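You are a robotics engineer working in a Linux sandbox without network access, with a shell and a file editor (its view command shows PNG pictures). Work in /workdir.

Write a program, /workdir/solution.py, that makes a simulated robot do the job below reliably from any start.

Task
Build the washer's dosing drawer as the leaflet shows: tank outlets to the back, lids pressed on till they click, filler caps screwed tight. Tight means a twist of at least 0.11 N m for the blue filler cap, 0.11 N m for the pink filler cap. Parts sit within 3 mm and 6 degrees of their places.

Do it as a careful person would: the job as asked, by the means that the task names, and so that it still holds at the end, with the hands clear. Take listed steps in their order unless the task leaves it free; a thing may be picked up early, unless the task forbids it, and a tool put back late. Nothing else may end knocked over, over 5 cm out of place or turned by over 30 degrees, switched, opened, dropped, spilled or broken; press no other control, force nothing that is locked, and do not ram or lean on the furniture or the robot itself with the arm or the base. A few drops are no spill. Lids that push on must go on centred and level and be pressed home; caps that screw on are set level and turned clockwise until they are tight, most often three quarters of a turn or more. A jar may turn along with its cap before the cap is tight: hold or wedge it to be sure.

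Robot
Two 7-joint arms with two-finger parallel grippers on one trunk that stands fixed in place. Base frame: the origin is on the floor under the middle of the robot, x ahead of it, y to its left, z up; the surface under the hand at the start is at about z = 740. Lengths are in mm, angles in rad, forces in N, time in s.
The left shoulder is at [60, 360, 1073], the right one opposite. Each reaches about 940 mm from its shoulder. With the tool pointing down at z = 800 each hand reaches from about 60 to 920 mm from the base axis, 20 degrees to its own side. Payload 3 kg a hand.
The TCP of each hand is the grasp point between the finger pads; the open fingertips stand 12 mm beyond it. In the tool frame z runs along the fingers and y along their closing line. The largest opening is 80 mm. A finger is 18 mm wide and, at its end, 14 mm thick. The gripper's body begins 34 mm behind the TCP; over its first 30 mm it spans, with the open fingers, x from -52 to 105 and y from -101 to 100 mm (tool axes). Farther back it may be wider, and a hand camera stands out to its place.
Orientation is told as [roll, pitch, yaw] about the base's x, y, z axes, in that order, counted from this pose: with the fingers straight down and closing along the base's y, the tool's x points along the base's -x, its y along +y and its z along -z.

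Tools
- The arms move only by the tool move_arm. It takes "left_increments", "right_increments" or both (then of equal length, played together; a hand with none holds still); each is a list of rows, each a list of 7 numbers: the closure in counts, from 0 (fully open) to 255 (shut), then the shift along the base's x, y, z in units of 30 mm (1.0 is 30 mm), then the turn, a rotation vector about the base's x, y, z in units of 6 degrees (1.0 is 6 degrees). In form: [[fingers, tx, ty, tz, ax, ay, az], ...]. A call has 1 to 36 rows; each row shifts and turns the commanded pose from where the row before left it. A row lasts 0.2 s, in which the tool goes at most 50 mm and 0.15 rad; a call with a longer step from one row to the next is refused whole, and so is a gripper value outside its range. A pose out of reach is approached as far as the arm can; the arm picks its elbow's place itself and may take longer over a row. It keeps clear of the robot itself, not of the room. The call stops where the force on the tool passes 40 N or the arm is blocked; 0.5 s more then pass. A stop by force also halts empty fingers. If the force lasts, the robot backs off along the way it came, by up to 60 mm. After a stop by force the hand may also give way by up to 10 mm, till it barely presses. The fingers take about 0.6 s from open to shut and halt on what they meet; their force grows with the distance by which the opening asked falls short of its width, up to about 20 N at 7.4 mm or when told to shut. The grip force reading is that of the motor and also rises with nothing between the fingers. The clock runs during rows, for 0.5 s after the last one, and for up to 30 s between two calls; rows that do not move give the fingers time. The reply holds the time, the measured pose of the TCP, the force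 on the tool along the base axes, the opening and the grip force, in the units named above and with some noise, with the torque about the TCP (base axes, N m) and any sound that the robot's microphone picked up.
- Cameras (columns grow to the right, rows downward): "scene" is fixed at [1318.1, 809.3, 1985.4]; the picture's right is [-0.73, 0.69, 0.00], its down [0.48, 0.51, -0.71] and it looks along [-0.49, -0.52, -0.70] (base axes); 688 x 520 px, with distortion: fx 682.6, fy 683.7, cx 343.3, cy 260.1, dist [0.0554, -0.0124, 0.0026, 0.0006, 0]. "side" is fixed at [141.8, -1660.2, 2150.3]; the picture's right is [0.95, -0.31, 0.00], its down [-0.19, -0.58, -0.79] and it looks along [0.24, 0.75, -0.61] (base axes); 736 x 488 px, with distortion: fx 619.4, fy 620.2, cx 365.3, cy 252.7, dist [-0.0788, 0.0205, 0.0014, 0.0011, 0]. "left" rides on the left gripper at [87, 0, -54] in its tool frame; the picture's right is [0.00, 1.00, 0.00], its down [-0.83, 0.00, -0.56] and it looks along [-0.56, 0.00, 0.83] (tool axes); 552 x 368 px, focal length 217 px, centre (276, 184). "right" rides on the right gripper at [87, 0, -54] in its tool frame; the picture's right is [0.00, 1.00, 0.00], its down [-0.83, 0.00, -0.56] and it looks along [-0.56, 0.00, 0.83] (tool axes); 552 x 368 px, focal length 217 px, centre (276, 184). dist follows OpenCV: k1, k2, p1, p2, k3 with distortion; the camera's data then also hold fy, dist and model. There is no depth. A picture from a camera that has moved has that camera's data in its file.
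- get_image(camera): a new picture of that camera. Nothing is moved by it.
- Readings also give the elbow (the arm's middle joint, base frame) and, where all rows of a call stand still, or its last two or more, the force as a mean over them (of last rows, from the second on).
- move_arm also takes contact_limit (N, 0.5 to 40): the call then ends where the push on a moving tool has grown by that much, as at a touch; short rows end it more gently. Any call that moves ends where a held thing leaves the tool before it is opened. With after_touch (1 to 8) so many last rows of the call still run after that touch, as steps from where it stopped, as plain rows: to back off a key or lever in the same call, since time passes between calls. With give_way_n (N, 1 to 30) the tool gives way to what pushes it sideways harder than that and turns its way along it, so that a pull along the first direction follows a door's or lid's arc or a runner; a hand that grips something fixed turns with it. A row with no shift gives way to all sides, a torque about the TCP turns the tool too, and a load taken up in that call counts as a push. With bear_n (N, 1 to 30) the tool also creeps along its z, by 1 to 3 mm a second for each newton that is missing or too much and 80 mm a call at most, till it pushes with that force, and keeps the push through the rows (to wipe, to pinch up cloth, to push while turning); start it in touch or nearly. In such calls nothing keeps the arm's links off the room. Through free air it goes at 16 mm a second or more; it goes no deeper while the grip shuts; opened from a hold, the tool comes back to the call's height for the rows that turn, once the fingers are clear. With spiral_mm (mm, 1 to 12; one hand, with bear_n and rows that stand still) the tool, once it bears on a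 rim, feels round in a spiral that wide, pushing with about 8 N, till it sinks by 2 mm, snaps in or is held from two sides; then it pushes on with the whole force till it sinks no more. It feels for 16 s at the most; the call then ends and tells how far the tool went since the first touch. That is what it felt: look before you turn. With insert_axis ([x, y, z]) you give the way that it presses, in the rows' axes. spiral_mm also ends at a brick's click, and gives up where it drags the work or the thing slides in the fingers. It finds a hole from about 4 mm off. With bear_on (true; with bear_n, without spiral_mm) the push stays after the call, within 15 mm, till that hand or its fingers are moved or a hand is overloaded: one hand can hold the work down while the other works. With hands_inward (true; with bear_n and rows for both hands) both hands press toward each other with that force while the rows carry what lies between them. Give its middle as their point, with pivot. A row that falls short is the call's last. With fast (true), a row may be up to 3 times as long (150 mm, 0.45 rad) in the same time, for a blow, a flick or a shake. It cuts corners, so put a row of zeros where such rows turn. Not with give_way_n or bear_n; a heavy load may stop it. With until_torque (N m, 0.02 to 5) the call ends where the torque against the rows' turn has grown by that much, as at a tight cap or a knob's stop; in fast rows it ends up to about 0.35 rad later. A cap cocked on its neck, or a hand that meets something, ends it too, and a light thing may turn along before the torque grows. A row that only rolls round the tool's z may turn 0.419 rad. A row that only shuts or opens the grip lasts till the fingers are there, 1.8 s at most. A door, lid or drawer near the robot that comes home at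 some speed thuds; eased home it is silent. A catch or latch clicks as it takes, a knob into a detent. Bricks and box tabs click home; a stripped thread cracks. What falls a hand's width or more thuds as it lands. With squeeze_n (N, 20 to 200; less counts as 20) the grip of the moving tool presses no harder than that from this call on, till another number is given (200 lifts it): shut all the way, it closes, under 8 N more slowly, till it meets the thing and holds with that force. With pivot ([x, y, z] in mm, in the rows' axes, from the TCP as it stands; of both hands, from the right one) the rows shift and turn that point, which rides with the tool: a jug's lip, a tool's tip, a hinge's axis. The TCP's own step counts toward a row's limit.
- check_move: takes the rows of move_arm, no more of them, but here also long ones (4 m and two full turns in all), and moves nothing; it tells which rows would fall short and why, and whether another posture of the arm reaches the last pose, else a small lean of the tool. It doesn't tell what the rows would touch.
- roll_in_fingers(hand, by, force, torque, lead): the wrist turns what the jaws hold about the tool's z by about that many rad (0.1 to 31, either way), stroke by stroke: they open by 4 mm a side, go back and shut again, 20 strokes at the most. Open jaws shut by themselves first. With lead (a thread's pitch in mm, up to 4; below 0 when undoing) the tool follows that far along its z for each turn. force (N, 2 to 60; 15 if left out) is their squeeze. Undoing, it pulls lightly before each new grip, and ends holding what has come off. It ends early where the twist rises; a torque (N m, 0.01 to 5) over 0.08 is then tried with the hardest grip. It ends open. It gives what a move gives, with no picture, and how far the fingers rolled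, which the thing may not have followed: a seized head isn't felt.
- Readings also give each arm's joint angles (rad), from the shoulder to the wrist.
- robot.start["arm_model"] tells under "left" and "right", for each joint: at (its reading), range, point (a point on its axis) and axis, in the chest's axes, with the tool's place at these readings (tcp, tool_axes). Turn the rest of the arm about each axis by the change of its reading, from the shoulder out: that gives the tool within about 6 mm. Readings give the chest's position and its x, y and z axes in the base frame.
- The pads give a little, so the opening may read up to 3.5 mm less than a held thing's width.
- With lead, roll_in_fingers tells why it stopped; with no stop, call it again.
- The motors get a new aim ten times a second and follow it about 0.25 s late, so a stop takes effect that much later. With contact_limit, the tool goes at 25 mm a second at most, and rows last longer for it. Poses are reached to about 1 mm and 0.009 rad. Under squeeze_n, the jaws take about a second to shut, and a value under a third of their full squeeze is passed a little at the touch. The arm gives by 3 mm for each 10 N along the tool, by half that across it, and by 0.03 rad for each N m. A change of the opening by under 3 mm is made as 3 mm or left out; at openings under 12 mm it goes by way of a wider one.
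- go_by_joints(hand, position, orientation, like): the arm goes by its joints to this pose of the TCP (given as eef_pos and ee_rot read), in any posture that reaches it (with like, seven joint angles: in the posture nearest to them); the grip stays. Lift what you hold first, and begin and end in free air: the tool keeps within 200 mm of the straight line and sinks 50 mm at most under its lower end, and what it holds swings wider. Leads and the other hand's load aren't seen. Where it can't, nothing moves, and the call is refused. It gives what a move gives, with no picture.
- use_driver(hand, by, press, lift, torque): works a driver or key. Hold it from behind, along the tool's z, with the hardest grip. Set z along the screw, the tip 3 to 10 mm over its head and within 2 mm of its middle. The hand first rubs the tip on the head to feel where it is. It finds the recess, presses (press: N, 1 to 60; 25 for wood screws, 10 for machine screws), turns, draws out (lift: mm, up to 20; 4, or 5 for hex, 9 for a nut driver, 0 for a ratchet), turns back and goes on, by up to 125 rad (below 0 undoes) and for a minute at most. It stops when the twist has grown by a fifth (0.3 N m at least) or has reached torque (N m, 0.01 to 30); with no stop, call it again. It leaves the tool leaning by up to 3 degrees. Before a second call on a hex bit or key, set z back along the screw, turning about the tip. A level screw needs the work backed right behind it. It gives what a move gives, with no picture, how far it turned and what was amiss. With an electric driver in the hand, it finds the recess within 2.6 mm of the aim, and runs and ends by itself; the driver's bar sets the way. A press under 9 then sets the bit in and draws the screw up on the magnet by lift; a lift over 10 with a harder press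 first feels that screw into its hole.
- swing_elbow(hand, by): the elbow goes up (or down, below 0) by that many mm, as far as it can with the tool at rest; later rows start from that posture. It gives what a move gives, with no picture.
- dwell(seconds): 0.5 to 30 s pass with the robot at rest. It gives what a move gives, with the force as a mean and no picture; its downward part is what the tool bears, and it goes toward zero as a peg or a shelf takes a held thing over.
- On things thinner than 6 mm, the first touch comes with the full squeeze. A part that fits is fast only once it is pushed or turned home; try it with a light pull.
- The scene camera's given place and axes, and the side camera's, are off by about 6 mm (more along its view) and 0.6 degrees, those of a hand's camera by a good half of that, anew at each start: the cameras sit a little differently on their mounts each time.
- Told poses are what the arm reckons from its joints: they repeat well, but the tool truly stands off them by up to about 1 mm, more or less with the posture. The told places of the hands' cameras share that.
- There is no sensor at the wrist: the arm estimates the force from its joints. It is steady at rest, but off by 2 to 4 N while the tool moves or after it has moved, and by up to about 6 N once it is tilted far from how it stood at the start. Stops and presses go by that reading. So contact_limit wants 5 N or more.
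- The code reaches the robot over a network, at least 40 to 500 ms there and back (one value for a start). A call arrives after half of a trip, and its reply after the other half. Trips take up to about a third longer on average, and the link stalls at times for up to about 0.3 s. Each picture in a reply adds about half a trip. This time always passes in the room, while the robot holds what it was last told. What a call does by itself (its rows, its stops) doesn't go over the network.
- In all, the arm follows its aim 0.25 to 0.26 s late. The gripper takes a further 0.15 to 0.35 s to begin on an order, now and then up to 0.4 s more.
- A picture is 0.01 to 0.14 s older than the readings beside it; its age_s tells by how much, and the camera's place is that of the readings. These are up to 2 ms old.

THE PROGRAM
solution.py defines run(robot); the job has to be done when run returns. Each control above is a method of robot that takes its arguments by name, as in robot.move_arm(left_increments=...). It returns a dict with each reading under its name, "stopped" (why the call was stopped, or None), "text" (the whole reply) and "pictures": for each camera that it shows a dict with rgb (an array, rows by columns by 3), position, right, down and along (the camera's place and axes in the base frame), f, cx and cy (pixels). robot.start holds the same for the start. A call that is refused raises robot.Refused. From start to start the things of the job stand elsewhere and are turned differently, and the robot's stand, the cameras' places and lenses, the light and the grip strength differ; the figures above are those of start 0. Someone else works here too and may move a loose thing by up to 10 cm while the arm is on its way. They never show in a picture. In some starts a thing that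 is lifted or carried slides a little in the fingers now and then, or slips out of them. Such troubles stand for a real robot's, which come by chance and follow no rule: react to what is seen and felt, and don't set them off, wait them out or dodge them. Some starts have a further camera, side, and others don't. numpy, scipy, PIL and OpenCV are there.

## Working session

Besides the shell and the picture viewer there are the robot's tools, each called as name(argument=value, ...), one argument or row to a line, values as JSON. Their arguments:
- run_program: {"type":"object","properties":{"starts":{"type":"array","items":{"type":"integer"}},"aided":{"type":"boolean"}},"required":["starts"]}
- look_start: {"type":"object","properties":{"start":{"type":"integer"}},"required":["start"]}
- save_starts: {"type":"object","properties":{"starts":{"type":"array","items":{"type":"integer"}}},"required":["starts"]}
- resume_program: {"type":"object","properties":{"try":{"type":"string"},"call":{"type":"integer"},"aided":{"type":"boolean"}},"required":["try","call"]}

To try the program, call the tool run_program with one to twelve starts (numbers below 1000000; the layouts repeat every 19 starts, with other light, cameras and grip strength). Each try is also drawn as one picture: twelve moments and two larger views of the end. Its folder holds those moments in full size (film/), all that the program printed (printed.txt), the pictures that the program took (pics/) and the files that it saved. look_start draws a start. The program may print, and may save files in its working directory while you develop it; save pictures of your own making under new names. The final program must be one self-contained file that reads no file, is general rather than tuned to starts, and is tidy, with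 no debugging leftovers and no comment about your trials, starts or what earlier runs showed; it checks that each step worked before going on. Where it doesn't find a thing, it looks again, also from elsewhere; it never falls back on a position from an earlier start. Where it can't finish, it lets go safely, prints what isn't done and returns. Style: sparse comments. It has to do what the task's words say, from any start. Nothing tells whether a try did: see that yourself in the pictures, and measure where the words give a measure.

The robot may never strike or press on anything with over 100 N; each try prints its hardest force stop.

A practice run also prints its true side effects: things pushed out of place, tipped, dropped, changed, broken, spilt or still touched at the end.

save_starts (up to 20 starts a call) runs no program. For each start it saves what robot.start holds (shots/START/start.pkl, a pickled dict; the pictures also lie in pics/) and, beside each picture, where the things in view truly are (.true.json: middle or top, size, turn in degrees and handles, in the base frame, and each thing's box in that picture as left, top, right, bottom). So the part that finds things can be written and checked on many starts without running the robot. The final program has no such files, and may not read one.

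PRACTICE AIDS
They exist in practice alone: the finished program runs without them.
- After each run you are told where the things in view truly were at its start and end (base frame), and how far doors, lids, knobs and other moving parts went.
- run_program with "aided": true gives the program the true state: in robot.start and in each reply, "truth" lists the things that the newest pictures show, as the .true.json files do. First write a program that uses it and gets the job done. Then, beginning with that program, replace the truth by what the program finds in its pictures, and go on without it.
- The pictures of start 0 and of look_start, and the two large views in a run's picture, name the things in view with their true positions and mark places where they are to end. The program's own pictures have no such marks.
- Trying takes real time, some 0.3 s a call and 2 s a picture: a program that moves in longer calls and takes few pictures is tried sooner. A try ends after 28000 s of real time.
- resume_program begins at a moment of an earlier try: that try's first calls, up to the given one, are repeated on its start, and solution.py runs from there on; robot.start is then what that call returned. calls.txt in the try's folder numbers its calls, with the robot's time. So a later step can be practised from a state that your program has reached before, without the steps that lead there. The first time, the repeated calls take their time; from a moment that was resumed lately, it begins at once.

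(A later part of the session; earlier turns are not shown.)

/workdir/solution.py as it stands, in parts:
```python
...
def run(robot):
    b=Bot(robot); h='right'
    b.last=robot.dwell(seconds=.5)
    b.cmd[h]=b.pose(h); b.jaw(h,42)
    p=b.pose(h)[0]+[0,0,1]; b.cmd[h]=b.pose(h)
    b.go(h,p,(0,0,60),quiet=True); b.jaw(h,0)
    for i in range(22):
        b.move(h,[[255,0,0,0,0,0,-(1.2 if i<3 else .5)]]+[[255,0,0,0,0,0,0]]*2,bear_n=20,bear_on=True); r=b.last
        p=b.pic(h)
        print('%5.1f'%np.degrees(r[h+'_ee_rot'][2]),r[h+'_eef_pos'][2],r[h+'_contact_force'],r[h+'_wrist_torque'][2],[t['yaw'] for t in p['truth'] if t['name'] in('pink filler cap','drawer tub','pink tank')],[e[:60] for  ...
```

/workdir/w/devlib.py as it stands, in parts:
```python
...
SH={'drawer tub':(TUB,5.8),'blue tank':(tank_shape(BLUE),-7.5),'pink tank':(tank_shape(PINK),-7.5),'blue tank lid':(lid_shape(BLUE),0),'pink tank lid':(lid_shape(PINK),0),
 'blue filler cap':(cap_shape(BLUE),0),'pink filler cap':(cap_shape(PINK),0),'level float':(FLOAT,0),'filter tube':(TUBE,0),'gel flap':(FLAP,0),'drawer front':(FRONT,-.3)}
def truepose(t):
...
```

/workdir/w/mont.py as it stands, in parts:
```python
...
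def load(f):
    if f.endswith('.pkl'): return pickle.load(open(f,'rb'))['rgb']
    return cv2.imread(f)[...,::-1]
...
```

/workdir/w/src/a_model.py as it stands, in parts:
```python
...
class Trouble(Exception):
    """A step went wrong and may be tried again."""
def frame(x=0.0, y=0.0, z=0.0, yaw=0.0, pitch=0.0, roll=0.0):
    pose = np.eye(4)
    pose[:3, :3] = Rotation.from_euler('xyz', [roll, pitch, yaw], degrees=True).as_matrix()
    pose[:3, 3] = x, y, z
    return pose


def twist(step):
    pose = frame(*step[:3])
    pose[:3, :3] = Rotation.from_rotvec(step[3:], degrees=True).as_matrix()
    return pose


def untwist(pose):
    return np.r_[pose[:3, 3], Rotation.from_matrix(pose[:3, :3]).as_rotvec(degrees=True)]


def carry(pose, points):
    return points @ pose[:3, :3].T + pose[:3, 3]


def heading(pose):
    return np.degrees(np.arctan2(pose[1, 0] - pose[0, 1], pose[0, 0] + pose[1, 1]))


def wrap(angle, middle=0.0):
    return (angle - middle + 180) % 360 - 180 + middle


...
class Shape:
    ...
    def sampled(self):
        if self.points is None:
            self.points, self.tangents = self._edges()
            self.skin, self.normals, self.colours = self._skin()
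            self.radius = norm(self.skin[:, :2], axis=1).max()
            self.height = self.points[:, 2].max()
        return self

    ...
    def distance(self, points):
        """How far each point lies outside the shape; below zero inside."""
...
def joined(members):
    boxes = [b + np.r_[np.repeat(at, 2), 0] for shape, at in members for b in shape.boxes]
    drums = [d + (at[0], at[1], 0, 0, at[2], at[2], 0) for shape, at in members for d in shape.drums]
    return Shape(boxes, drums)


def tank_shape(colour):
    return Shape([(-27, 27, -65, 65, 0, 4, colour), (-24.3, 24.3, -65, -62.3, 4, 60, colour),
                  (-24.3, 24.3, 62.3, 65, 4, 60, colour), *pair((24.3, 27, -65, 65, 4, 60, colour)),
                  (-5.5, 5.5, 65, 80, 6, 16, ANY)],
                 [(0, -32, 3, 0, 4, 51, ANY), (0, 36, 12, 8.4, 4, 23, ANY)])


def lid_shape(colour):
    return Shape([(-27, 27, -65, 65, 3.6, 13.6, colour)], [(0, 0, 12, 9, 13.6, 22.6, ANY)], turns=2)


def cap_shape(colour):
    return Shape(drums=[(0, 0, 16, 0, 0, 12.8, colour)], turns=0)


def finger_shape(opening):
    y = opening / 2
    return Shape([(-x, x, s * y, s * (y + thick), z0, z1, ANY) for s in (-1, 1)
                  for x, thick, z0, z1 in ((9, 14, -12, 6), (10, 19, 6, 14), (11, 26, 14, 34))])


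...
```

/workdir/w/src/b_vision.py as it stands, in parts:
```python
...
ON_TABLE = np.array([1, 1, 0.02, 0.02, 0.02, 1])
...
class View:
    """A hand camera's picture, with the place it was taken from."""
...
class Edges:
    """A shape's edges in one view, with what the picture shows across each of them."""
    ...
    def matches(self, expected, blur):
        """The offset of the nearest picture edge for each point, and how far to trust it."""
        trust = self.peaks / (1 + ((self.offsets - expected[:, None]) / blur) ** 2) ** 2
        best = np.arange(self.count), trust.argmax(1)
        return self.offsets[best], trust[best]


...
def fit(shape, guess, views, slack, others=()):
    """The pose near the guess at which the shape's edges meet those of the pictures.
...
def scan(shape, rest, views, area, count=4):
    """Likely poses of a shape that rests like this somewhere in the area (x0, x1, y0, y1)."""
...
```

View /workdir/w/a.png

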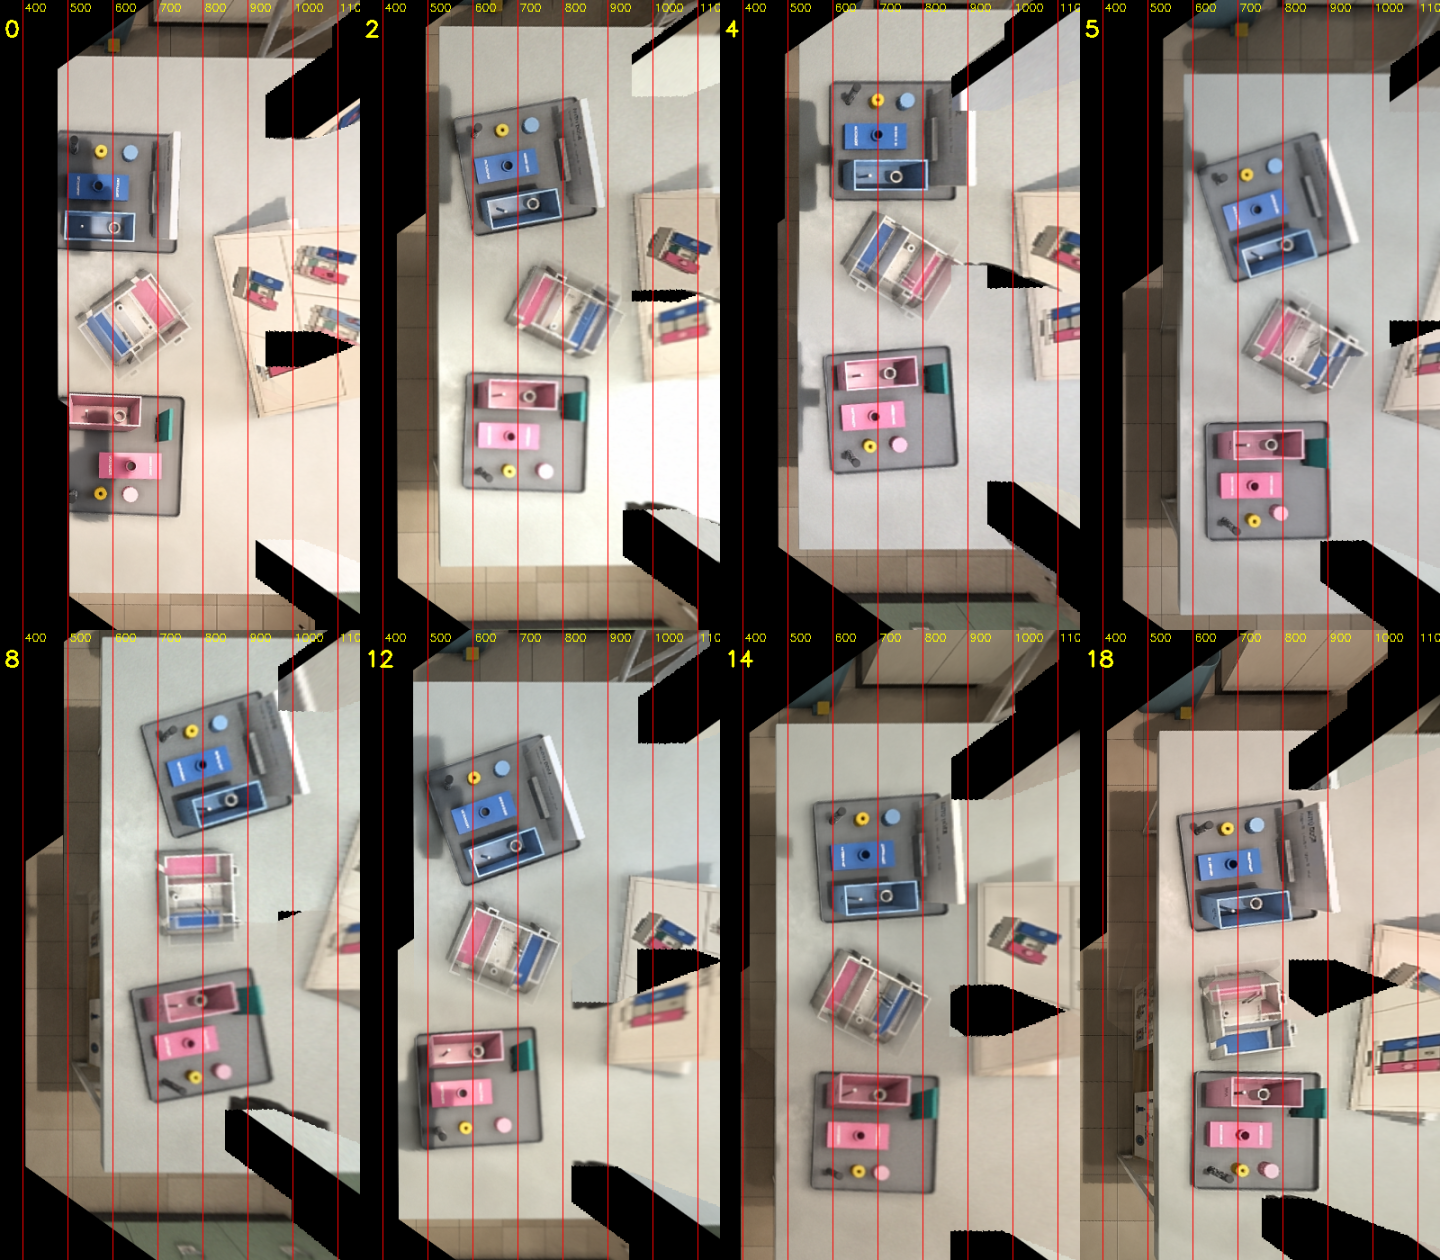

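```bash
cd /workdir; cat >> w/src/b_vision.py <<'EOF'


def calibrate(hand, views, things, slack):
    """Finds how the camera really sits on the hand, from things seen from several sides."""
    loose = [slack, slack, slack, 0.1 * slack, 0.1 * slack, 0.4 * slack]
    weight = np.diag(np.r_[[0.05] * 3, [5] * 3, np.tile(0.01 / ON_TABLE ** 2 / (1, 1, 1e-2, 1, 1, 1), len(things))])
    pull = -weight[:, :6] @ untwist(hand.mount)
    used = 0
    for (k, (shape, pose)), view in itertools.product(enumerate(things), views):
        others = things[:k] + things[k + 1:]
        seen = fit(shape, pose, [view], loose, others)
        if likeness(shape, seen, [view], others) < 0.45:
            continue
        edges = Edges(view, shape, seen, others, 3)
        offsets, trust = edges.matches(np.zeros(edges.count), 0.9)
        rows = np.zeros((edges.count, len(pull)))
        rows[:, :6], rows[:, 6 * k + 6:6 * k + 12] = edges.by_camera, edges.by_part
        weight += rows.T * trust @ rows
        pull += rows.T @ (trust * (offsets - edges.by_part @ untwist(inv(seen) @ pose)))
        used += 1
    steps = np.linalg.solve(weight, pull).reshape(-1, 6)
    hand.mount = hand.mount @ twist(steps[0])
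    return [(shape, pose @ twist(step)) for (shape, pose), step in zip(things, steps[1:])], used
EOF
cat > w/src/c_hand.py <<'EOF'
# ---------------------------------------------------------------- moving

CAMERA = np.array([-87.0, 0.0, 54.0])
SIGHT = np.array([0.33, 0.0, -0.944])


def raised(pose, by):
    return frame(z=by) @ pose


def at_height(pose, z):
    return raised(pose, z - pose[2, 3])


class Hand:
    def __init__(self, robot, side):
        self.robot, self.side = robot, side
        self.sign = 1 if side == 'left' else -1
        start = robot.start
        self.shoulder = start['chest position'] + np.dot(start['arm_model'][side]['point'][0], start['chest axes'])
        self.mount = np.eye(4)
        self.closure = 0.0
        self.load = self.hold = self.origin = None
        self.note(start)
        self.goal = self.pose

    def note(self, reply):
        roll, pitch, yaw = np.degrees(reply[self.side + '_ee_rot'])
        self.pose = frame(*reply[self.side + '_eef_pos'], yaw, pitch, roll)
        self.opening = reply[self.side + '_opening']
        self.force = np.array(reply[self.side + '_contact_force'])
        self.torque = np.array(reply[self.side + '_wrist_torque'])
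        self.stopped = reply['stopped']
        self.heard = ' '.join(line for line in reply['text'].splitlines() if line.startswith('heard'))

    def free_yaw(self, pose):
        """The yaw at which the last joint is in the middle of its range."""
        way = pose[:3, 3] - self.shoulder
        return np.degrees(np.arctan2(way[1], way[0])) - 45 * self.sign

    def yaw(self, pose):
        return wrap(heading(pose), self.free_yaw(pose))

    def stretch(self, pose):
        """Distance from shoulder to wrist; the arm is straight at 719."""
        way = carry(pose, np.array([0, 0, 207])) - self.shoulder
        along = way @ pose[:3, 2]
        return np.hypot(along, norm(way - along * pose[:3, 2]) - 88)

    def reaches(self, pose):
        return 300 < self.stretch(pose) < 706 and abs(self.yaw(pose) - self.free_yaw(pose)) < 150

    def play(self, rows, **options):
        """Runs rows of (shift, turn); tells whether they ran to their end."""
        for first in range(0, len(rows), 36):
            batch = rows[first:first + 36]
            scaled = [[self.closure, *(row[:3] / 30), *(row[3:] / 6)] for row in batch]
            self.note(self.robot.move_arm(**{self.side + '_increments': np.array(scaled).tolist()}, **options))
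            if self.stopped:
                self.goal = self.pose
                return False
            for row in batch:
                place = self.goal[:3, 3] + row[:3]
                self.goal = twist(row) @ self.goal
                self.goal[:3, 3] = place
        return True

    def move(self, *path, stride=40, **options):
        """Goes straight from pose to pose, turning the way that the wrist allows."""
        poses = [self.goal]
        for target in path:
            ends = [np.r_[p[:3, 3], untwist(frame(yaw=-self.yaw(p)) @ p)[3:], self.yaw(p)] for p in (poses[-1], target)]
            way = ends[1] - ends[0]
            count = int(np.ceil(max(norm(way[:3]) / stride, (norm(way[3:6]) + abs(way[6])) / 8) - 0.002))
            for share in np.arange(1, count + 1) / max(count, 1):
                now = ends[0] + share * way
                poses.append(frame(*now[:3], now[6]) @ twist(np.r_[0, 0, 0, now[3:6]]))
        rows = [np.r_[b[:3, 3] - a[:3, 3], untwist(b @ inv(a))[3:]] for a, b in zip(poses, poses[1:])]
        return self.play(rows, **options)

    def go(self, *path, stride=40):
        """Moves through free air and makes sure of arriving."""
        for _ in range(3):
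            if not self.move(*path, stride=stride):
                raise Trouble(f'the {self.side} hand was stopped: {self.stopped}')
            miss = untwist(inv(path[-1]) @ self.pose)
            if norm(miss[:3]) < 2.5 and norm(miss[3:]) < 1.5:
                return
            self.goal, path = self.pose, path[-1:]
        raise Trouble(f'the {self.side} hand does not get there')

    def feel(self, target, force=8, stride=4):
        """Moves gently till it touches; tells whether the way was free."""
        return self.move(target, stride=stride, contact_limit=force)

    def wait(self, rows=3, **options):
        return self.play([np.zeros(6)] * rows, **options)

    def jaws(self, opening):
        self.closure = float(np.clip(255 * (1 - opening / 80), 0, 255))
        self.wait(1)

    def look(self):
        return View(self.robot.get_image(camera=self.side)['pictures'][self.side], self)

    def aimed(self, point, distance, yaw):
        """A pose in reach from which the camera has the point in the middle of its free view."""
        for pitch in range(0, -45, -5):
            way = point - self.shoulder
            bearing = np.degrees(np.arctan2(way[1], way[0]))
            pose = frame(yaw=bearing, pitch=pitch) @ frame(yaw=yaw - bearing)
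            pose[:3, 3] = point - carry(pose, CAMERA + distance * SIGHT)
            if self.stretch(pose) < 695:
                break
        return pose
EOF
cat > w/src/d_job.py <<'EOF'
# ---------------------------------------------------------------- the job

WORKSPACE = (450, 1000, -620, 620)
LIKELY = 0.42


class Part:
    """A part of the drawer.

    seat: its place on the parent; entry: how far over the seat it begins to engage;
    grips: (hand pose on the part, width between the pads).
    """

    def __init__(self, name, shape, grips, parent=None, seat=(0, 0, 0), entry=0.0, sign=0):
        self.name, self.shape, self.grips = name, shape.sampled(), grips
        self.parent, self.entry, self.sign = parent, entry, sign
        self.seat = frame(*seat)
        self.in_tub = parent.in_tub @ self.seat if parent else np.eye(4)
        self.pose = None
        self.seated = parent is None
        self.done = False


def grips(width, places, yaws=(90, -90)):
    return [(frame(*place, yaw), width) for place in places for yaw in yaws]


def around(pose, reach):
    x, y = pose[:2, 3]
    return x - reach, x + reach, y - reach, y + reach


def gap_between(shape, pose, other, other_pose):
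    if norm(pose[:2, 3] - other_pose[:2, 3]) > shape.sampled().radius + other.sampled().radius + 30:
        return 30.0
    there = inv(other_pose) @ pose
    return min(other.distance(carry(there, shape.points)).min(), shape.distance(carry(inv(there), other.points)).min())


class Job:
    def __init__(self, robot):
        self.hands = [Hand(robot, 'left'), Hand(robot, 'right')]
        any_way = range(0, 360, 15)
        self.tub = Part('tub', TUB, grips(3, [(x, y, 34) for x in (-31.6, 31.6) for y in (10, 45, -48)])
                        + grips(3, [(x, y, 34) for x in (-90.3, 90.3) for y in (0, 45, -45)])
                        + grips(3, [(0, -67.3, 34), (0, 67.3, 36)], (0, 180)))
        self.flap = Part('gel flap', FLAP, grips(59, [(0, 0, 47)]), self.tub, (0, -19, 4), 31, -1)
        self.tanks, self.floats, self.tubes, self.lids, self.caps = [], [], [], [], []
        for name, colour, sign in (('blue', BLUE, 1), ('pink', PINK, -1)):
            tank = Part(name + ' tank', tank_shape(colour), grips(54, [(0, y, 51) for y in (3, 15, -10, 30, -25)]),
                        self.tub, (-61 * sign, 0, 4), 33, sign)
            lid = Part(name + ' lid', lid_shape(colour), grips(54, [(0, y, 17.5) for y in (0, 12, -12, 26, -26)]),
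                       tank, (0, 0, 56.4), 4, sign)
            self.tanks.append(tank)
            self.lids.append(lid)
            self.floats.append(Part(name + ' tank\'s float', FLOAT, grips(26, [(0, 0, 19)], any_way),
                                    tank, (0, -32, 4), 48, sign))
            self.tubes.append(Part(name + ' tank\'s filter tube', TUBE, grips(16, [(0, 0, 50)], any_way),
                                   tank, (0, 36, 4), 20, sign))
            self.caps.append(Part(name + ' filler cap', cap_shape(colour), grips(32, [(0, 0, 16)], any_way),
                                  lid, (0, 0, 13.6), 10, sign))
        self.front = Part('drawer front', FRONT, grips(14, [(x, 0, 64) for x in (0, 15, -15)], (0, 180)),
                          self.tub, (0, -88.2, 0), 24, 1)
        self.order = [self.flap, *self.tanks, self.floats[0], self.tubes[0], self.floats[1], self.tubes[1],
                      *self.lids, *self.caps, self.front]
        self.parts = [self.tub] + self.order
        self.wholes = {}

    # ------------------------------------------------------------ what stands where

    def things(self, *but):
        """Shapes and poses of all parts whose place is known."""
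        for hand in self.hands:
            if hand.load:
                hand.load.pose = hand.pose @ inv(hand.hold)
        for part in self.order:
            if part.seated:
                part.pose = self.tub.pose @ part.in_tub
        return [(part.shape, part.pose) for part in self.parts if part.pose is not None and part not in but]

    def members(self, part):
        return [p for p in self.parts if p.seated] if part is self.tub else [part]

    def whole(self, part):
        """The part's shape; for the tub, with all that has been put into it."""
        members = tuple(self.members(part))
        if len(members) == 1:
            return part.shape
        if members not in self.wholes:
            self.wholes[members] = joined([(p.shape, p.in_tub[:3, 3]) for p in members]).sampled()
        return self.wholes[members]

    def find(self, part, views, area, slack=2.5):
        """Looks for the part in the views and notes its pose; tells whether it shows."""
        shape, others = self.whole(part), self.things(*self.members(part))
        level = TABLE if part is self.tub else TRAY if part.pose is None else part.pose[2, 3]
        guesses = scan(shape, frame(z=level), views, area, 6 if shape.radius < 40 else 3)
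        if shape.turns == 1:
            guesses += [guess @ frame(yaw=180) for guess in guesses]
        if part.pose is not None:
            guesses.append(part.pose)
        best, score = None, LIKELY
        for guess in guesses:
            if any(gap_between(shape, guess, *other) < -2 for other in others):
                continue
            pose = fit(shape, guess, views, slack * ON_TABLE, others)
            merit = likeness(shape, pose, views, others)
            if merit > score:
                best, score = pose, merit
        if best is not None:
            part.pose = best
        return best is not None

    def survey(self):
        """Each hand looks over its side, learns how its camera sits and finds the parts there."""
        middle = []
        for hand, tank in zip(self.hands, self.tanks):
            half = (*WORKSPACE[:2], *sorted((-60 * hand.sign, WORKSPACE[3] * hand.sign)))
            views = [self.look_at(hand, (640, 280 * hand.sign, TRAY), 330, 0)]
            if not self.find(tank, views, half, 4):
                raise Trouble(f'the {tank.name} was not found')
            centre = tank.pose[:3, 3] + (20, 50 * hand.sign, 0)
            views += [self.look_at(hand, centre, 290, yaw * hand.sign) for yaw in (70, -70)]
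            tank.pose = calibrate(hand, views, [(tank.shape, tank.pose)], 4)[0][0][1]
            views += [self.look_at(hand, tank.pose[:3, 3] + (0, 0, 40), 190, yaw * hand.sign) for yaw in (-110, -20, 70)]
            tank.pose = calibrate(hand, views, [(tank.shape, tank.pose)], 1.5)[0][0][1]
            for part in sorted(self.order, key=lambda p: -p.shape.radius):
                if part.sign == hand.sign:
                    self.find(part, views, half)
            middle.append(self.look_at(hand, tank.pose[:3, 3] + (30, -200 * hand.sign, 0), 290, 0))
            self.park(hand)
        self.find(self.tub, middle, (*WORKSPACE[:2], -300, 300))

    # ------------------------------------------------------------ getting about

    def park(self, hand):
        self.travel(hand, frame(520, 400 * hand.sign, 1000))

    def travel(self, hand, target):
        """Up, over all that stands on the table, and down to the target."""
        other = self.hands[hand is self.hands[0]]
        if other.goal[1, 3] * other.sign < 380 or other.goal[2, 3] < 990:
            if hand.sign * target[1, 3] < 380 or target[2, 3] < 990:
                self.park(other)
        top = max([TABLE + 76] + [carry(pose, shape.points)[:, 2].max() for shape, pose in self.things(hand.load)])
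        ends = []
        for pose in (hand.goal, target):
            low = carry(pose @ inv(hand.hold), hand.load.shape.points)[:, 2].min() if hand.load else np.inf
            low = min(low, carry(pose, finger_shape(80).sampled().points)[:, 2].min())
            ends.append(raised(pose, max(0, top + 12 - low)))
        step = untwist(inv(hand.goal) @ target)
        if norm((target - hand.goal)[:2, 3]) < 12 and norm(step[3:]) < 8:
            ends = [at_height(pose, max(hand.goal[2, 3], target[2, 3])) for pose in (hand.goal, target)]
        hand.go(*ends, target, stride=28 if hand.load else 45)

    def look_at(self, hand, point, distance, yaw):
        self.travel(hand, hand.aimed(np.array(point, float), distance, yaw))
        return hand.look()

    def hand_for(self, part):
        if part is self.tub:
            return min(self.hands, key=lambda hand: hand.stretch(part.pose))
        return self.hands[int(part.pose[1, 3] < self.tub.pose[1, 3])]

    # ------------------------------------------------------------ taking hold

    def goals(self, part):
        """The poses that count as the part's place."""
        base = self.tub.pose @ part.in_tub
        return [base @ frame(yaw=yaw) for yaw in {0: range(0, 360, 15), 1: [0], 2: [0, 180]}[part.shape.turns]]

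    def room(self, pose, opening, things):
        """Least gap between the hand at this pose and the things."""
        fingers = finger_shape(opening).sampled()
        return min([gap_between(shape, pose, *thing) for thing in things for shape in (fingers, PALM)] + [30])

    def choose_grip(self, hand, part, goals):
        """The grip with the best room and reach: (hand pose on the part, width, opening)."""
        others = self.things(*self.members(part))
        options = []
        for (rank, (grip, width)), lean in itertools.product(enumerate(part.grips), (0, -7, 7, -14, 14, -22, 22)):
            hold = grip @ frame(z=-12, pitch=lean) @ frame(z=12) if lean else grip
            hold = raised(hold, 9 * np.sin(np.radians(abs(lean))))
            pose = part.pose @ hold
            if hand.reaches(pose) and hand.reaches(raised(pose, 60)) and any(hand.reaches(g @ hold) for g in goals):
                cost = abs(lean) / 3 + norm(grip[:2, 3]) / 12 + max(0, hand.stretch(pose) - 685) / 8
                options.append((cost + abs(hand.yaw(pose) + 20 * hand.sign) / 90, hold, width))
        best = None
        for cost, hold, width in sorted(options, key=lambda option: option[0]):
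            if best and cost > best[0]:
                break
            pose = part.pose @ hold
            for spare in (14, 8):
                gap = min(self.room(pose, width + spare, others),
                          gap_between(PALM, pose, self.whole(part), part.pose) + 4)
                total = cost + (14 - spare) / 5 + max(0, 6 - gap) + 4 * max(0, 1 - gap)
                if not best or total < best[0]:
                    best = total, hold, width, width + spare
        if not best:
            raise Trouble(f'the {part.name} is out of reach')
        return best[1:]

    def pick(self, hand, part, goals):
        hold, width, opening = self.choose_grip(hand, part, goals)
        hand.jaws(80)
        for _ in range(4):
            before = part.pose
            self.travel(hand, raised(before @ hold, 50))
            if not self.find(part, [hand.look()], around(before, 115), 1.5):
                raise Trouble(f'the {part.name} is not where it was')
            if not part.shape.turns:
                part.pose = part.pose @ frame(yaw=heading(before) - heading(part.pose))
            elif part.shape.turns == 2 and abs(wrap(heading(before) - heading(part.pose))) > 90:
                part.pose = part.pose @ frame(yaw=180)
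            step = untwist(inv(before) @ part.pose)
            if norm(step[:3]) < 4 and norm(step[3:]) < 4:
                break
            hold, width, opening = self.choose_grip(hand, part, goals)
        target = part.pose @ hold
        hand.jaws(opening)
        hand.go(raised(target, 32))
        if not hand.feel(target, 8, 5):
            hand.go(raised(hand.goal, 40))
            raise Trouble(f'a finger met something beside the {part.name}')
        hand.jaws(0)
        if not -4 < hand.opening - width < 2.5 or hand.opening < 1.5:
            hand.jaws(opening)
            hand.go(raised(hand.goal, 40))
            raise Trouble(f'the {part.name} is not properly between the fingers')
        shift = untwist(inv(target) @ hand.pose) * (1, 0, 1, 0, 1, 0)
        hand.load, hand.hold, hand.origin = part, hold @ twist(shift), part.pose

    def let_go(self, hand, spare=8):
        self.things()
        hand.load = None
        hand.jaws(hand.opening + spare + 1)
        hand.go(raised(hand.goal, 35))

    # ------------------------------------------------------------ the steps

    def tub_spot(self):
        """Between the trays, front towards the robot, and near enough for both hands."""
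        x, y = np.mean([tank.pose[:2, 3] for tank in self.tanks], axis=0)
        for nearer in range(20, 80, 5):
            spot = frame(x - nearer, y, TABLE, -90)
            if all(hand.stretch(spot @ frame(-61 * hand.sign, 36, 60)) < 675 for hand in self.hands):
                break
        return spot

    def set_tub(self):
        spot = self.tub_spot()
        hand = self.hand_for(self.tub)
        self.pick(hand, self.tub, [spot])
        lift = 4 if norm(hand.hold[:2, 3]) < 40 else 0.5
        over = frame(*spot[:3, 3], heading(self.tub.pose)) @ hand.hold
        hand.go(raised(hand.goal, lift), raised(over, lift), stride=15)
        end = spot @ hand.hold
        turn = hand.yaw(end) - hand.yaw(over)
        arc = [spot @ frame(yaw=-turn * share) @ hand.hold for share in np.linspace(1, 0, int(abs(turn) / 7.5) + 2)]
        hand.go(*[raised(pose, lift) for pose in arc])
        hand.feel(end, 8, 2)
        self.let_go(hand, 14)

    def sight(self, hand, part):
        """From one picture, renews the poses of the held part and of its place."""
        views = [hand.look()]
        tub, whole = self.tub, self.whole(self.tub)
        others = self.things(*self.members(tub))
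        pose = fit(whole, tub.pose, views, 2 * ON_TABLE, others)
        if likeness(whole, pose, views, others) > LIKELY:
            tub.pose = pose
        elif not self.find(tub, views, around(tub.pose, 115)):
            raise Trouble('the tub is not where it was')
        parent, others = part.parent, self.things(part.parent)
        base = fit(parent.shape, parent.pose, views, ON_TABLE, others)
        others = self.things(part)
        axes = np.abs(hand.hold[:3, :3])
        fits = [fit(part.shape, part.pose, views, np.r_[axes @ shift, axes @ turn], others)
                for shift, turn in (((0.3, 0.1, 0.3), (0.15, 0.3, 0.15)), ((3, 0.3, 3), (0.5, 4, 1)))]
        merits = [likeness(part.shape, pose, views, others, 0.7) for pose in fits]
        pose = fits[int(merits[1] > merits[0] + 0.04)]
        hand.hold = inv(pose) @ hand.pose
        return base @ part.seat

    def place(self, hand, part, force=8):
        """Carries the held part over its place, lines it up by sight and lowers it in."""
        others = [(p.shape, p.pose) for p in self.members(self.tub)]
        width = hand.opening + 6
        stop = 32 if part in self.floats else 0
        ends = [raised(goal, stop) @ hand.hold for goal in self.goals(part)]
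        costs = [-min(self.room(end, width, others), 3) + abs(hand.yaw(end) + 30 * hand.sign) / 200
                 if hand.reaches(end) else np.inf for end in ends]
        spin = inv(self.tub.pose @ part.in_tub) @ self.goals(part)[int(np.argmin(costs))]
        seat = self.tub.pose @ part.in_tub
        for attempt in range(5):
            for _ in range(3):
                self.travel(hand, raised(seat @ spin @ hand.hold, part.entry + 10))
                before = hand.goal
                seat = self.sight(hand, part)
                step = untwist(inv(before) @ raised(seat @ spin @ hand.hold, part.entry + 10))
                if norm(step[:2]) < 2 and norm(step[3:]) < 2:
                    break
            end = raised(seat @ spin @ hand.hold, stop)
            hand.go(raised(end, part.entry - stop + 4))
            end[:2, 3] += 0.7 * (hand.goal - hand.pose)[:2, 3]
            hand.go(raised(end, part.entry - stop + 2))
            hand.feel(raised(end, -6 if not stop else 0), force, 3)
            short = hand.pose[2, 3] - end[2, 3]
            if short < (7 if part in self.caps else 3):
                return
            hand.go(at_height(hand.goal, end[2, 3] + part.entry - stop + 10))
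        raise Trouble(f'the {part.name} does not go in')

    def press(self, hand, lid):
        """Presses the lid home with a fingertip on either side of its neck."""
        top = frame(*(self.tub.pose @ lid.in_tub @ frame(z=25.6))[:3, 3], heading(hand.goal))
        hand.jaws(30)
        hand.go(raised(top, 8))
        hand.feel(raised(top, -16), 22, 2)
        hand.go(raised(top, 30))

    def screw(self, hand, cap):
        """Turns the cap clockwise, bearing down so that the drawer stays put, till it is tight."""
        for stroke in range(6):
            rows = [np.array([0, 0, 0, 0, 0, -8.0])] * 22
            if not hand.play(rows, bear_n=20, until_torque=0.25):
                break
            self.let_go(hand)
            centre = self.tub.pose @ cap.in_tub
            target = frame(*centre[:3, 3], hand.free_yaw(centre) + 90) @ frame(z=19)
            hand.go(at_height(target, hand.goal[2, 3]), target)
            hand.jaws(0)
        hand.wait(5)
        hand.jaws(42)
        hand.wait(5)
        hand.go(raised(hand.goal, 35))

    def mount(self, part):
        hand = self.hand_for(part)
        self.pick(hand, part, self.goals(part))
        self.place(hand, part)
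        if part in self.caps:
            self.screw(hand, part)
            hand.load = None
        else:
            self.let_go(hand, 4 if part in self.floats + self.tubes else 8)
        part.seated = True
        if part in self.lids:
            self.press(hand, part)

    def build(self):
        self.survey()
        self.set_tub()
        for part in self.order:
            self.mount(part)
        for hand in self.hands:
            self.park(hand)


def run(robot):
    Job(robot).build()
EOF
cat > w/hooks.py <<'EOF'


# ======== development hooks ========
import pickle as _pk, time as _tm, traceback as _tb
np.set_printoptions(suppress=True,precision=1,linewidth=200)
_LOG=open('log.txt','w'); _N={'pic':0,'call':0,'t':0}; _TRUTH={}
def _log(*a): print('%4d'%_N['call'],*a,file=_LOG,flush=True)
def _P(T):
    if T is None: return 'None'
    r=untwist(frame(yaw=-heading(T))@T)[3:5]
    return '(%.1f %.1f %.1f y%.1f'%(*T[:3,3],heading(T))+(' t%.1f,%.1f)'%tuple(r) if norm(r)>.25 else ')')
def _wrap(cls,name,after):
    f=getattr(cls,name)
    def g(*a,**k):
        try: r=f(*a,**k)
        except Exception as e:
            if not getattr(e,'_seen',0): _log('!!',name,type(e).__name__,e); e._seen=1
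            raise
        after(r,*a,**k); return r
    setattr(cls,name,g)
class _Spy:
    def __init__(s,r): s._r=r
    def __getattr__(s,n):
        f=getattr(s._r,n)
        if not callable(f) or n=='Refused': return f
        def g(*a,**k):
            r=f(*a,**k); _N['call']+=1; _N['t']=r.get('t',_N['t'])
            if n=='get_image': _N['pic']+=1; _N['last']=r
            return r
        return g
def _look(v,h):
    v.n=_N['pic']; J=_N.get('job')
    _pk.dump(dict(pic=_N['last']['pictures'][h.side],truth=_N['last'].get('truth'),side=h.side,pose=h.pose,opening=h.opening,mount=h.mount,load=h.load and h.load.name,hold=h.hold,
       parts={p.name:(p.pose,p.seated) for p in J.parts}),open('v%03d.pkl'%v.n,'wb'))
    _log('   pic',v.n,h.side[0],_P(h.pose))
_wrap(Hand,'look',_look)
def _play(r,h,rows,**k):
    if k or not r or h.heard: _log('   play',h.side[0],len(rows),k or '',_P(h.pose),'F',h.force,'Tz %.2f'%h.torque[2],'o',h.opening,(h.stopped or '')[:44],h.heard)
_wrap(Hand,'play',_play)
_wrap(Hand,'jaws',lambda r,h,o:o==0 and _log('   shut',h.opening,_P(h.pose)))
_lk=likeness; _LK=[]
def likeness(*a,**k):
    r=_lk(*a,**k); _LK.append((r,a[1])); return r
def _find(r,J,part,views,*a,**k):
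    s=sorted(_LK,key=lambda x:-x[0]); _LK.clear()
    far=[m for m,T in s if part.pose is not None and (norm((T-part.pose)[:3,3])>3 or (part.shape.turns==1 and abs(wrap(heading(T)-heading(part.pose)))>20))]
    _log('  find',part.name,bool(r),_P(part.pose),'%.2f/%.2f'%(s[0][0] if s else 0,far[0] if far else 0),[v.n for v in views])
_wrap(Job,'find',_find)
_cal=calibrate
def calibrate(h,*a):
    r=_cal(h,*a); _LK.clear(); _log('  cal',h.side,np.round(untwist(h.mount),2).tolist(),r[1]); return r
_sight=Job.sight
def _s(J,h,part,*a,**k):
    _LK.clear(); b=h.hold; t=J.tub.pose; r=_sight(J,h,part,*a,**k)
    _log('  sight',part.name,'seat',_P(r),'dtub',untwist(inv(t)@J.tub.pose)[[0,1,5]],'slide',untwist(inv(h.hold)@b),'loose',untwist(inv(h.pose)@_LK[-1][1]@b),[round(float(m),2) for m,_ in _LK]); _LK.clear(); return r
Job.sight=_s
_wrap(Job,'choose_grip',lambda r,J,h,p,*a,**k:_log('  grip',p.name,h.side[0],_P(r[0]),r[1:]))
for _n in ('mount','pick','place'):
    _wrap(Job,_n,(lambda n:lambda r,J,*a,**k:_log('' if n=='mount' else ' ',n,'ok',[x.name for x in a if isinstance(x,Part)],'t=%d'%_N['t']))(_n))
_init=Job.__init__
def _i(J,r): _N['job']=J; _init(J,r)
Job.__init__=_i
_run=run
def run(robot):
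    t0=_tm.process_time()
    try: _run(_Spy(robot))
    except Exception: _log(_tb.format_exc()); print(_tb.format_exc()[-400:])
    print('t',_N['t'],'calls',_N['call'],'pics',_N['pic'],'cpu',round(_tm.process_time()-t0))
EOF
cat > w/build.sh <<'EOF'
#!/bin/bash
cd /workdir
python3 - "$@" <<'PY'
import glob,sys
s='\n\n'.join(open(f).read() for f in sorted(glob.glob('/workdir/w/src/[a-z]_*.py')))
if 'final' not in sys.argv:
    s+=open('/workdir/w/hooks.py').read()
    for a in sys.argv[1:]: s+='\n'+open(a).read()
compile(s,'solution.py','exec'); open('/workdir/solution.py','w').write(s); print(len(s.splitlines()),'lines')
PY
EOF
chmod +x w/build.sh; w/build.sh
```

```text
1044 lines
```

run_program(
  starts=[0],
)

```text
start 0: the program ran to its end; ended at 304 s after 181 calls; force stops 0; side effects: dd tank1 is still touched; dd sieve1 is still touched; picture: runs/017_start0/film.png
truly, at the start (base frame, mm): drawer tub middle [644.0, -12.0, 758.0], turned 37.0 degrees; blue tank middle [573.0, 196.0, 774.0], turned -92.0 degrees; filter tube middle [518.0, 364.0, 768.0], turned -92.0 degrees; level float middle [575.0, 358.0, 752.0], turned -92.0 degrees; pink tank middle [579.0, -232.0, 774.0], turned -92.0 degrees; filter tube middle [513.0, -395.0, 768.0], turned -92.0 degrees; level float middle [570.0, -393.0, 752.0], turned -92.0 degrees; gel flap middle [697.0, -254.0, 768.0], turned -92.0 degrees; drawer front middle [700.0, 270.0, 779.0], turned -92.0 degrees; blue tank lid middle [568.0, 282.0, 755.0], turned -92.0 degrees; blue filler cap middle [638.0, 356.0, 751.0], turned -92.0 degrees; pink tank lid middle [632.0, -335.0, 755.0], turned 89.0 degrees; pink filler cap middle [633.0, -396.0, 751.0], turned -92.0 degrees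; softener parts tray middle [611.0, -311.0, 748.0], turned -92.0 degrees; detergent parts tray middle [610.0, 273.0, 746.0], turned -92.0 degrees
truly, at the end (base frame, mm): drawer tub middle [541.0, -13.0, 758.0], turned -90.0 degrees; blue tank middle [553.0, 49.0, 774.0], turned -89.0 degrees; filter tube middle [582.0, 49.0, 772.0], turned -120.0 degrees; level float middle [514.0, 49.0, 756.0], turned -164.0 degrees; pink tank middle [554.0, -72.0, 792.0], turned -90.0 degrees; filter tube middle [584.0, -71.0, 798.0], turned -62.0 degrees; level float middle [514.0, -73.0, 773.0], turned -50.0 degrees; gel flap middle [527.0, -13.0, 768.0], turned -90.0 degrees; drawer front middle [700.0, 270.0, 779.0], turned -92.0 degrees; blue tank lid middle [568.0, 282.0, 755.0], turned -92.0 degrees; blue filler cap middle [638.0, 356.0, 751.0], turned -92.0 degrees; pink tank lid middle [632.0, -335.0, 755.0], turned 89.0 degrees; pink filler cap middle [633.0, -396.0, 751.0], turned -92.0 degrees; softener parts tray middle [611.0, -311.0, 748.0], turned -92.0 degrees; detergent parts tray middle [610.0, 273.0, 746.0], turned -92.0 degrees; drawer leaflet middle [965.0, -5.0, 873.0], turned -77.0 degrees
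    ~^^^^^^^^
  File "solution.py", line 914, in place
    seat = self.sight(hand, part)
  File "solution.py", line 1030, in _s
    _LK.clear(); b=h.hold; t=J.tub.pose; r=_sight(J,h,part,*a,**k)
                                           ~~~~~~^^^^^^^^^^^^^^^^^
  File "solution.py", line 888, in sight
    raise Trouble('the tub is not where it was')
<run_path>.Trouble: the tub is not where it was

t 303.8 calls 181 pics 41 cpu 43
```

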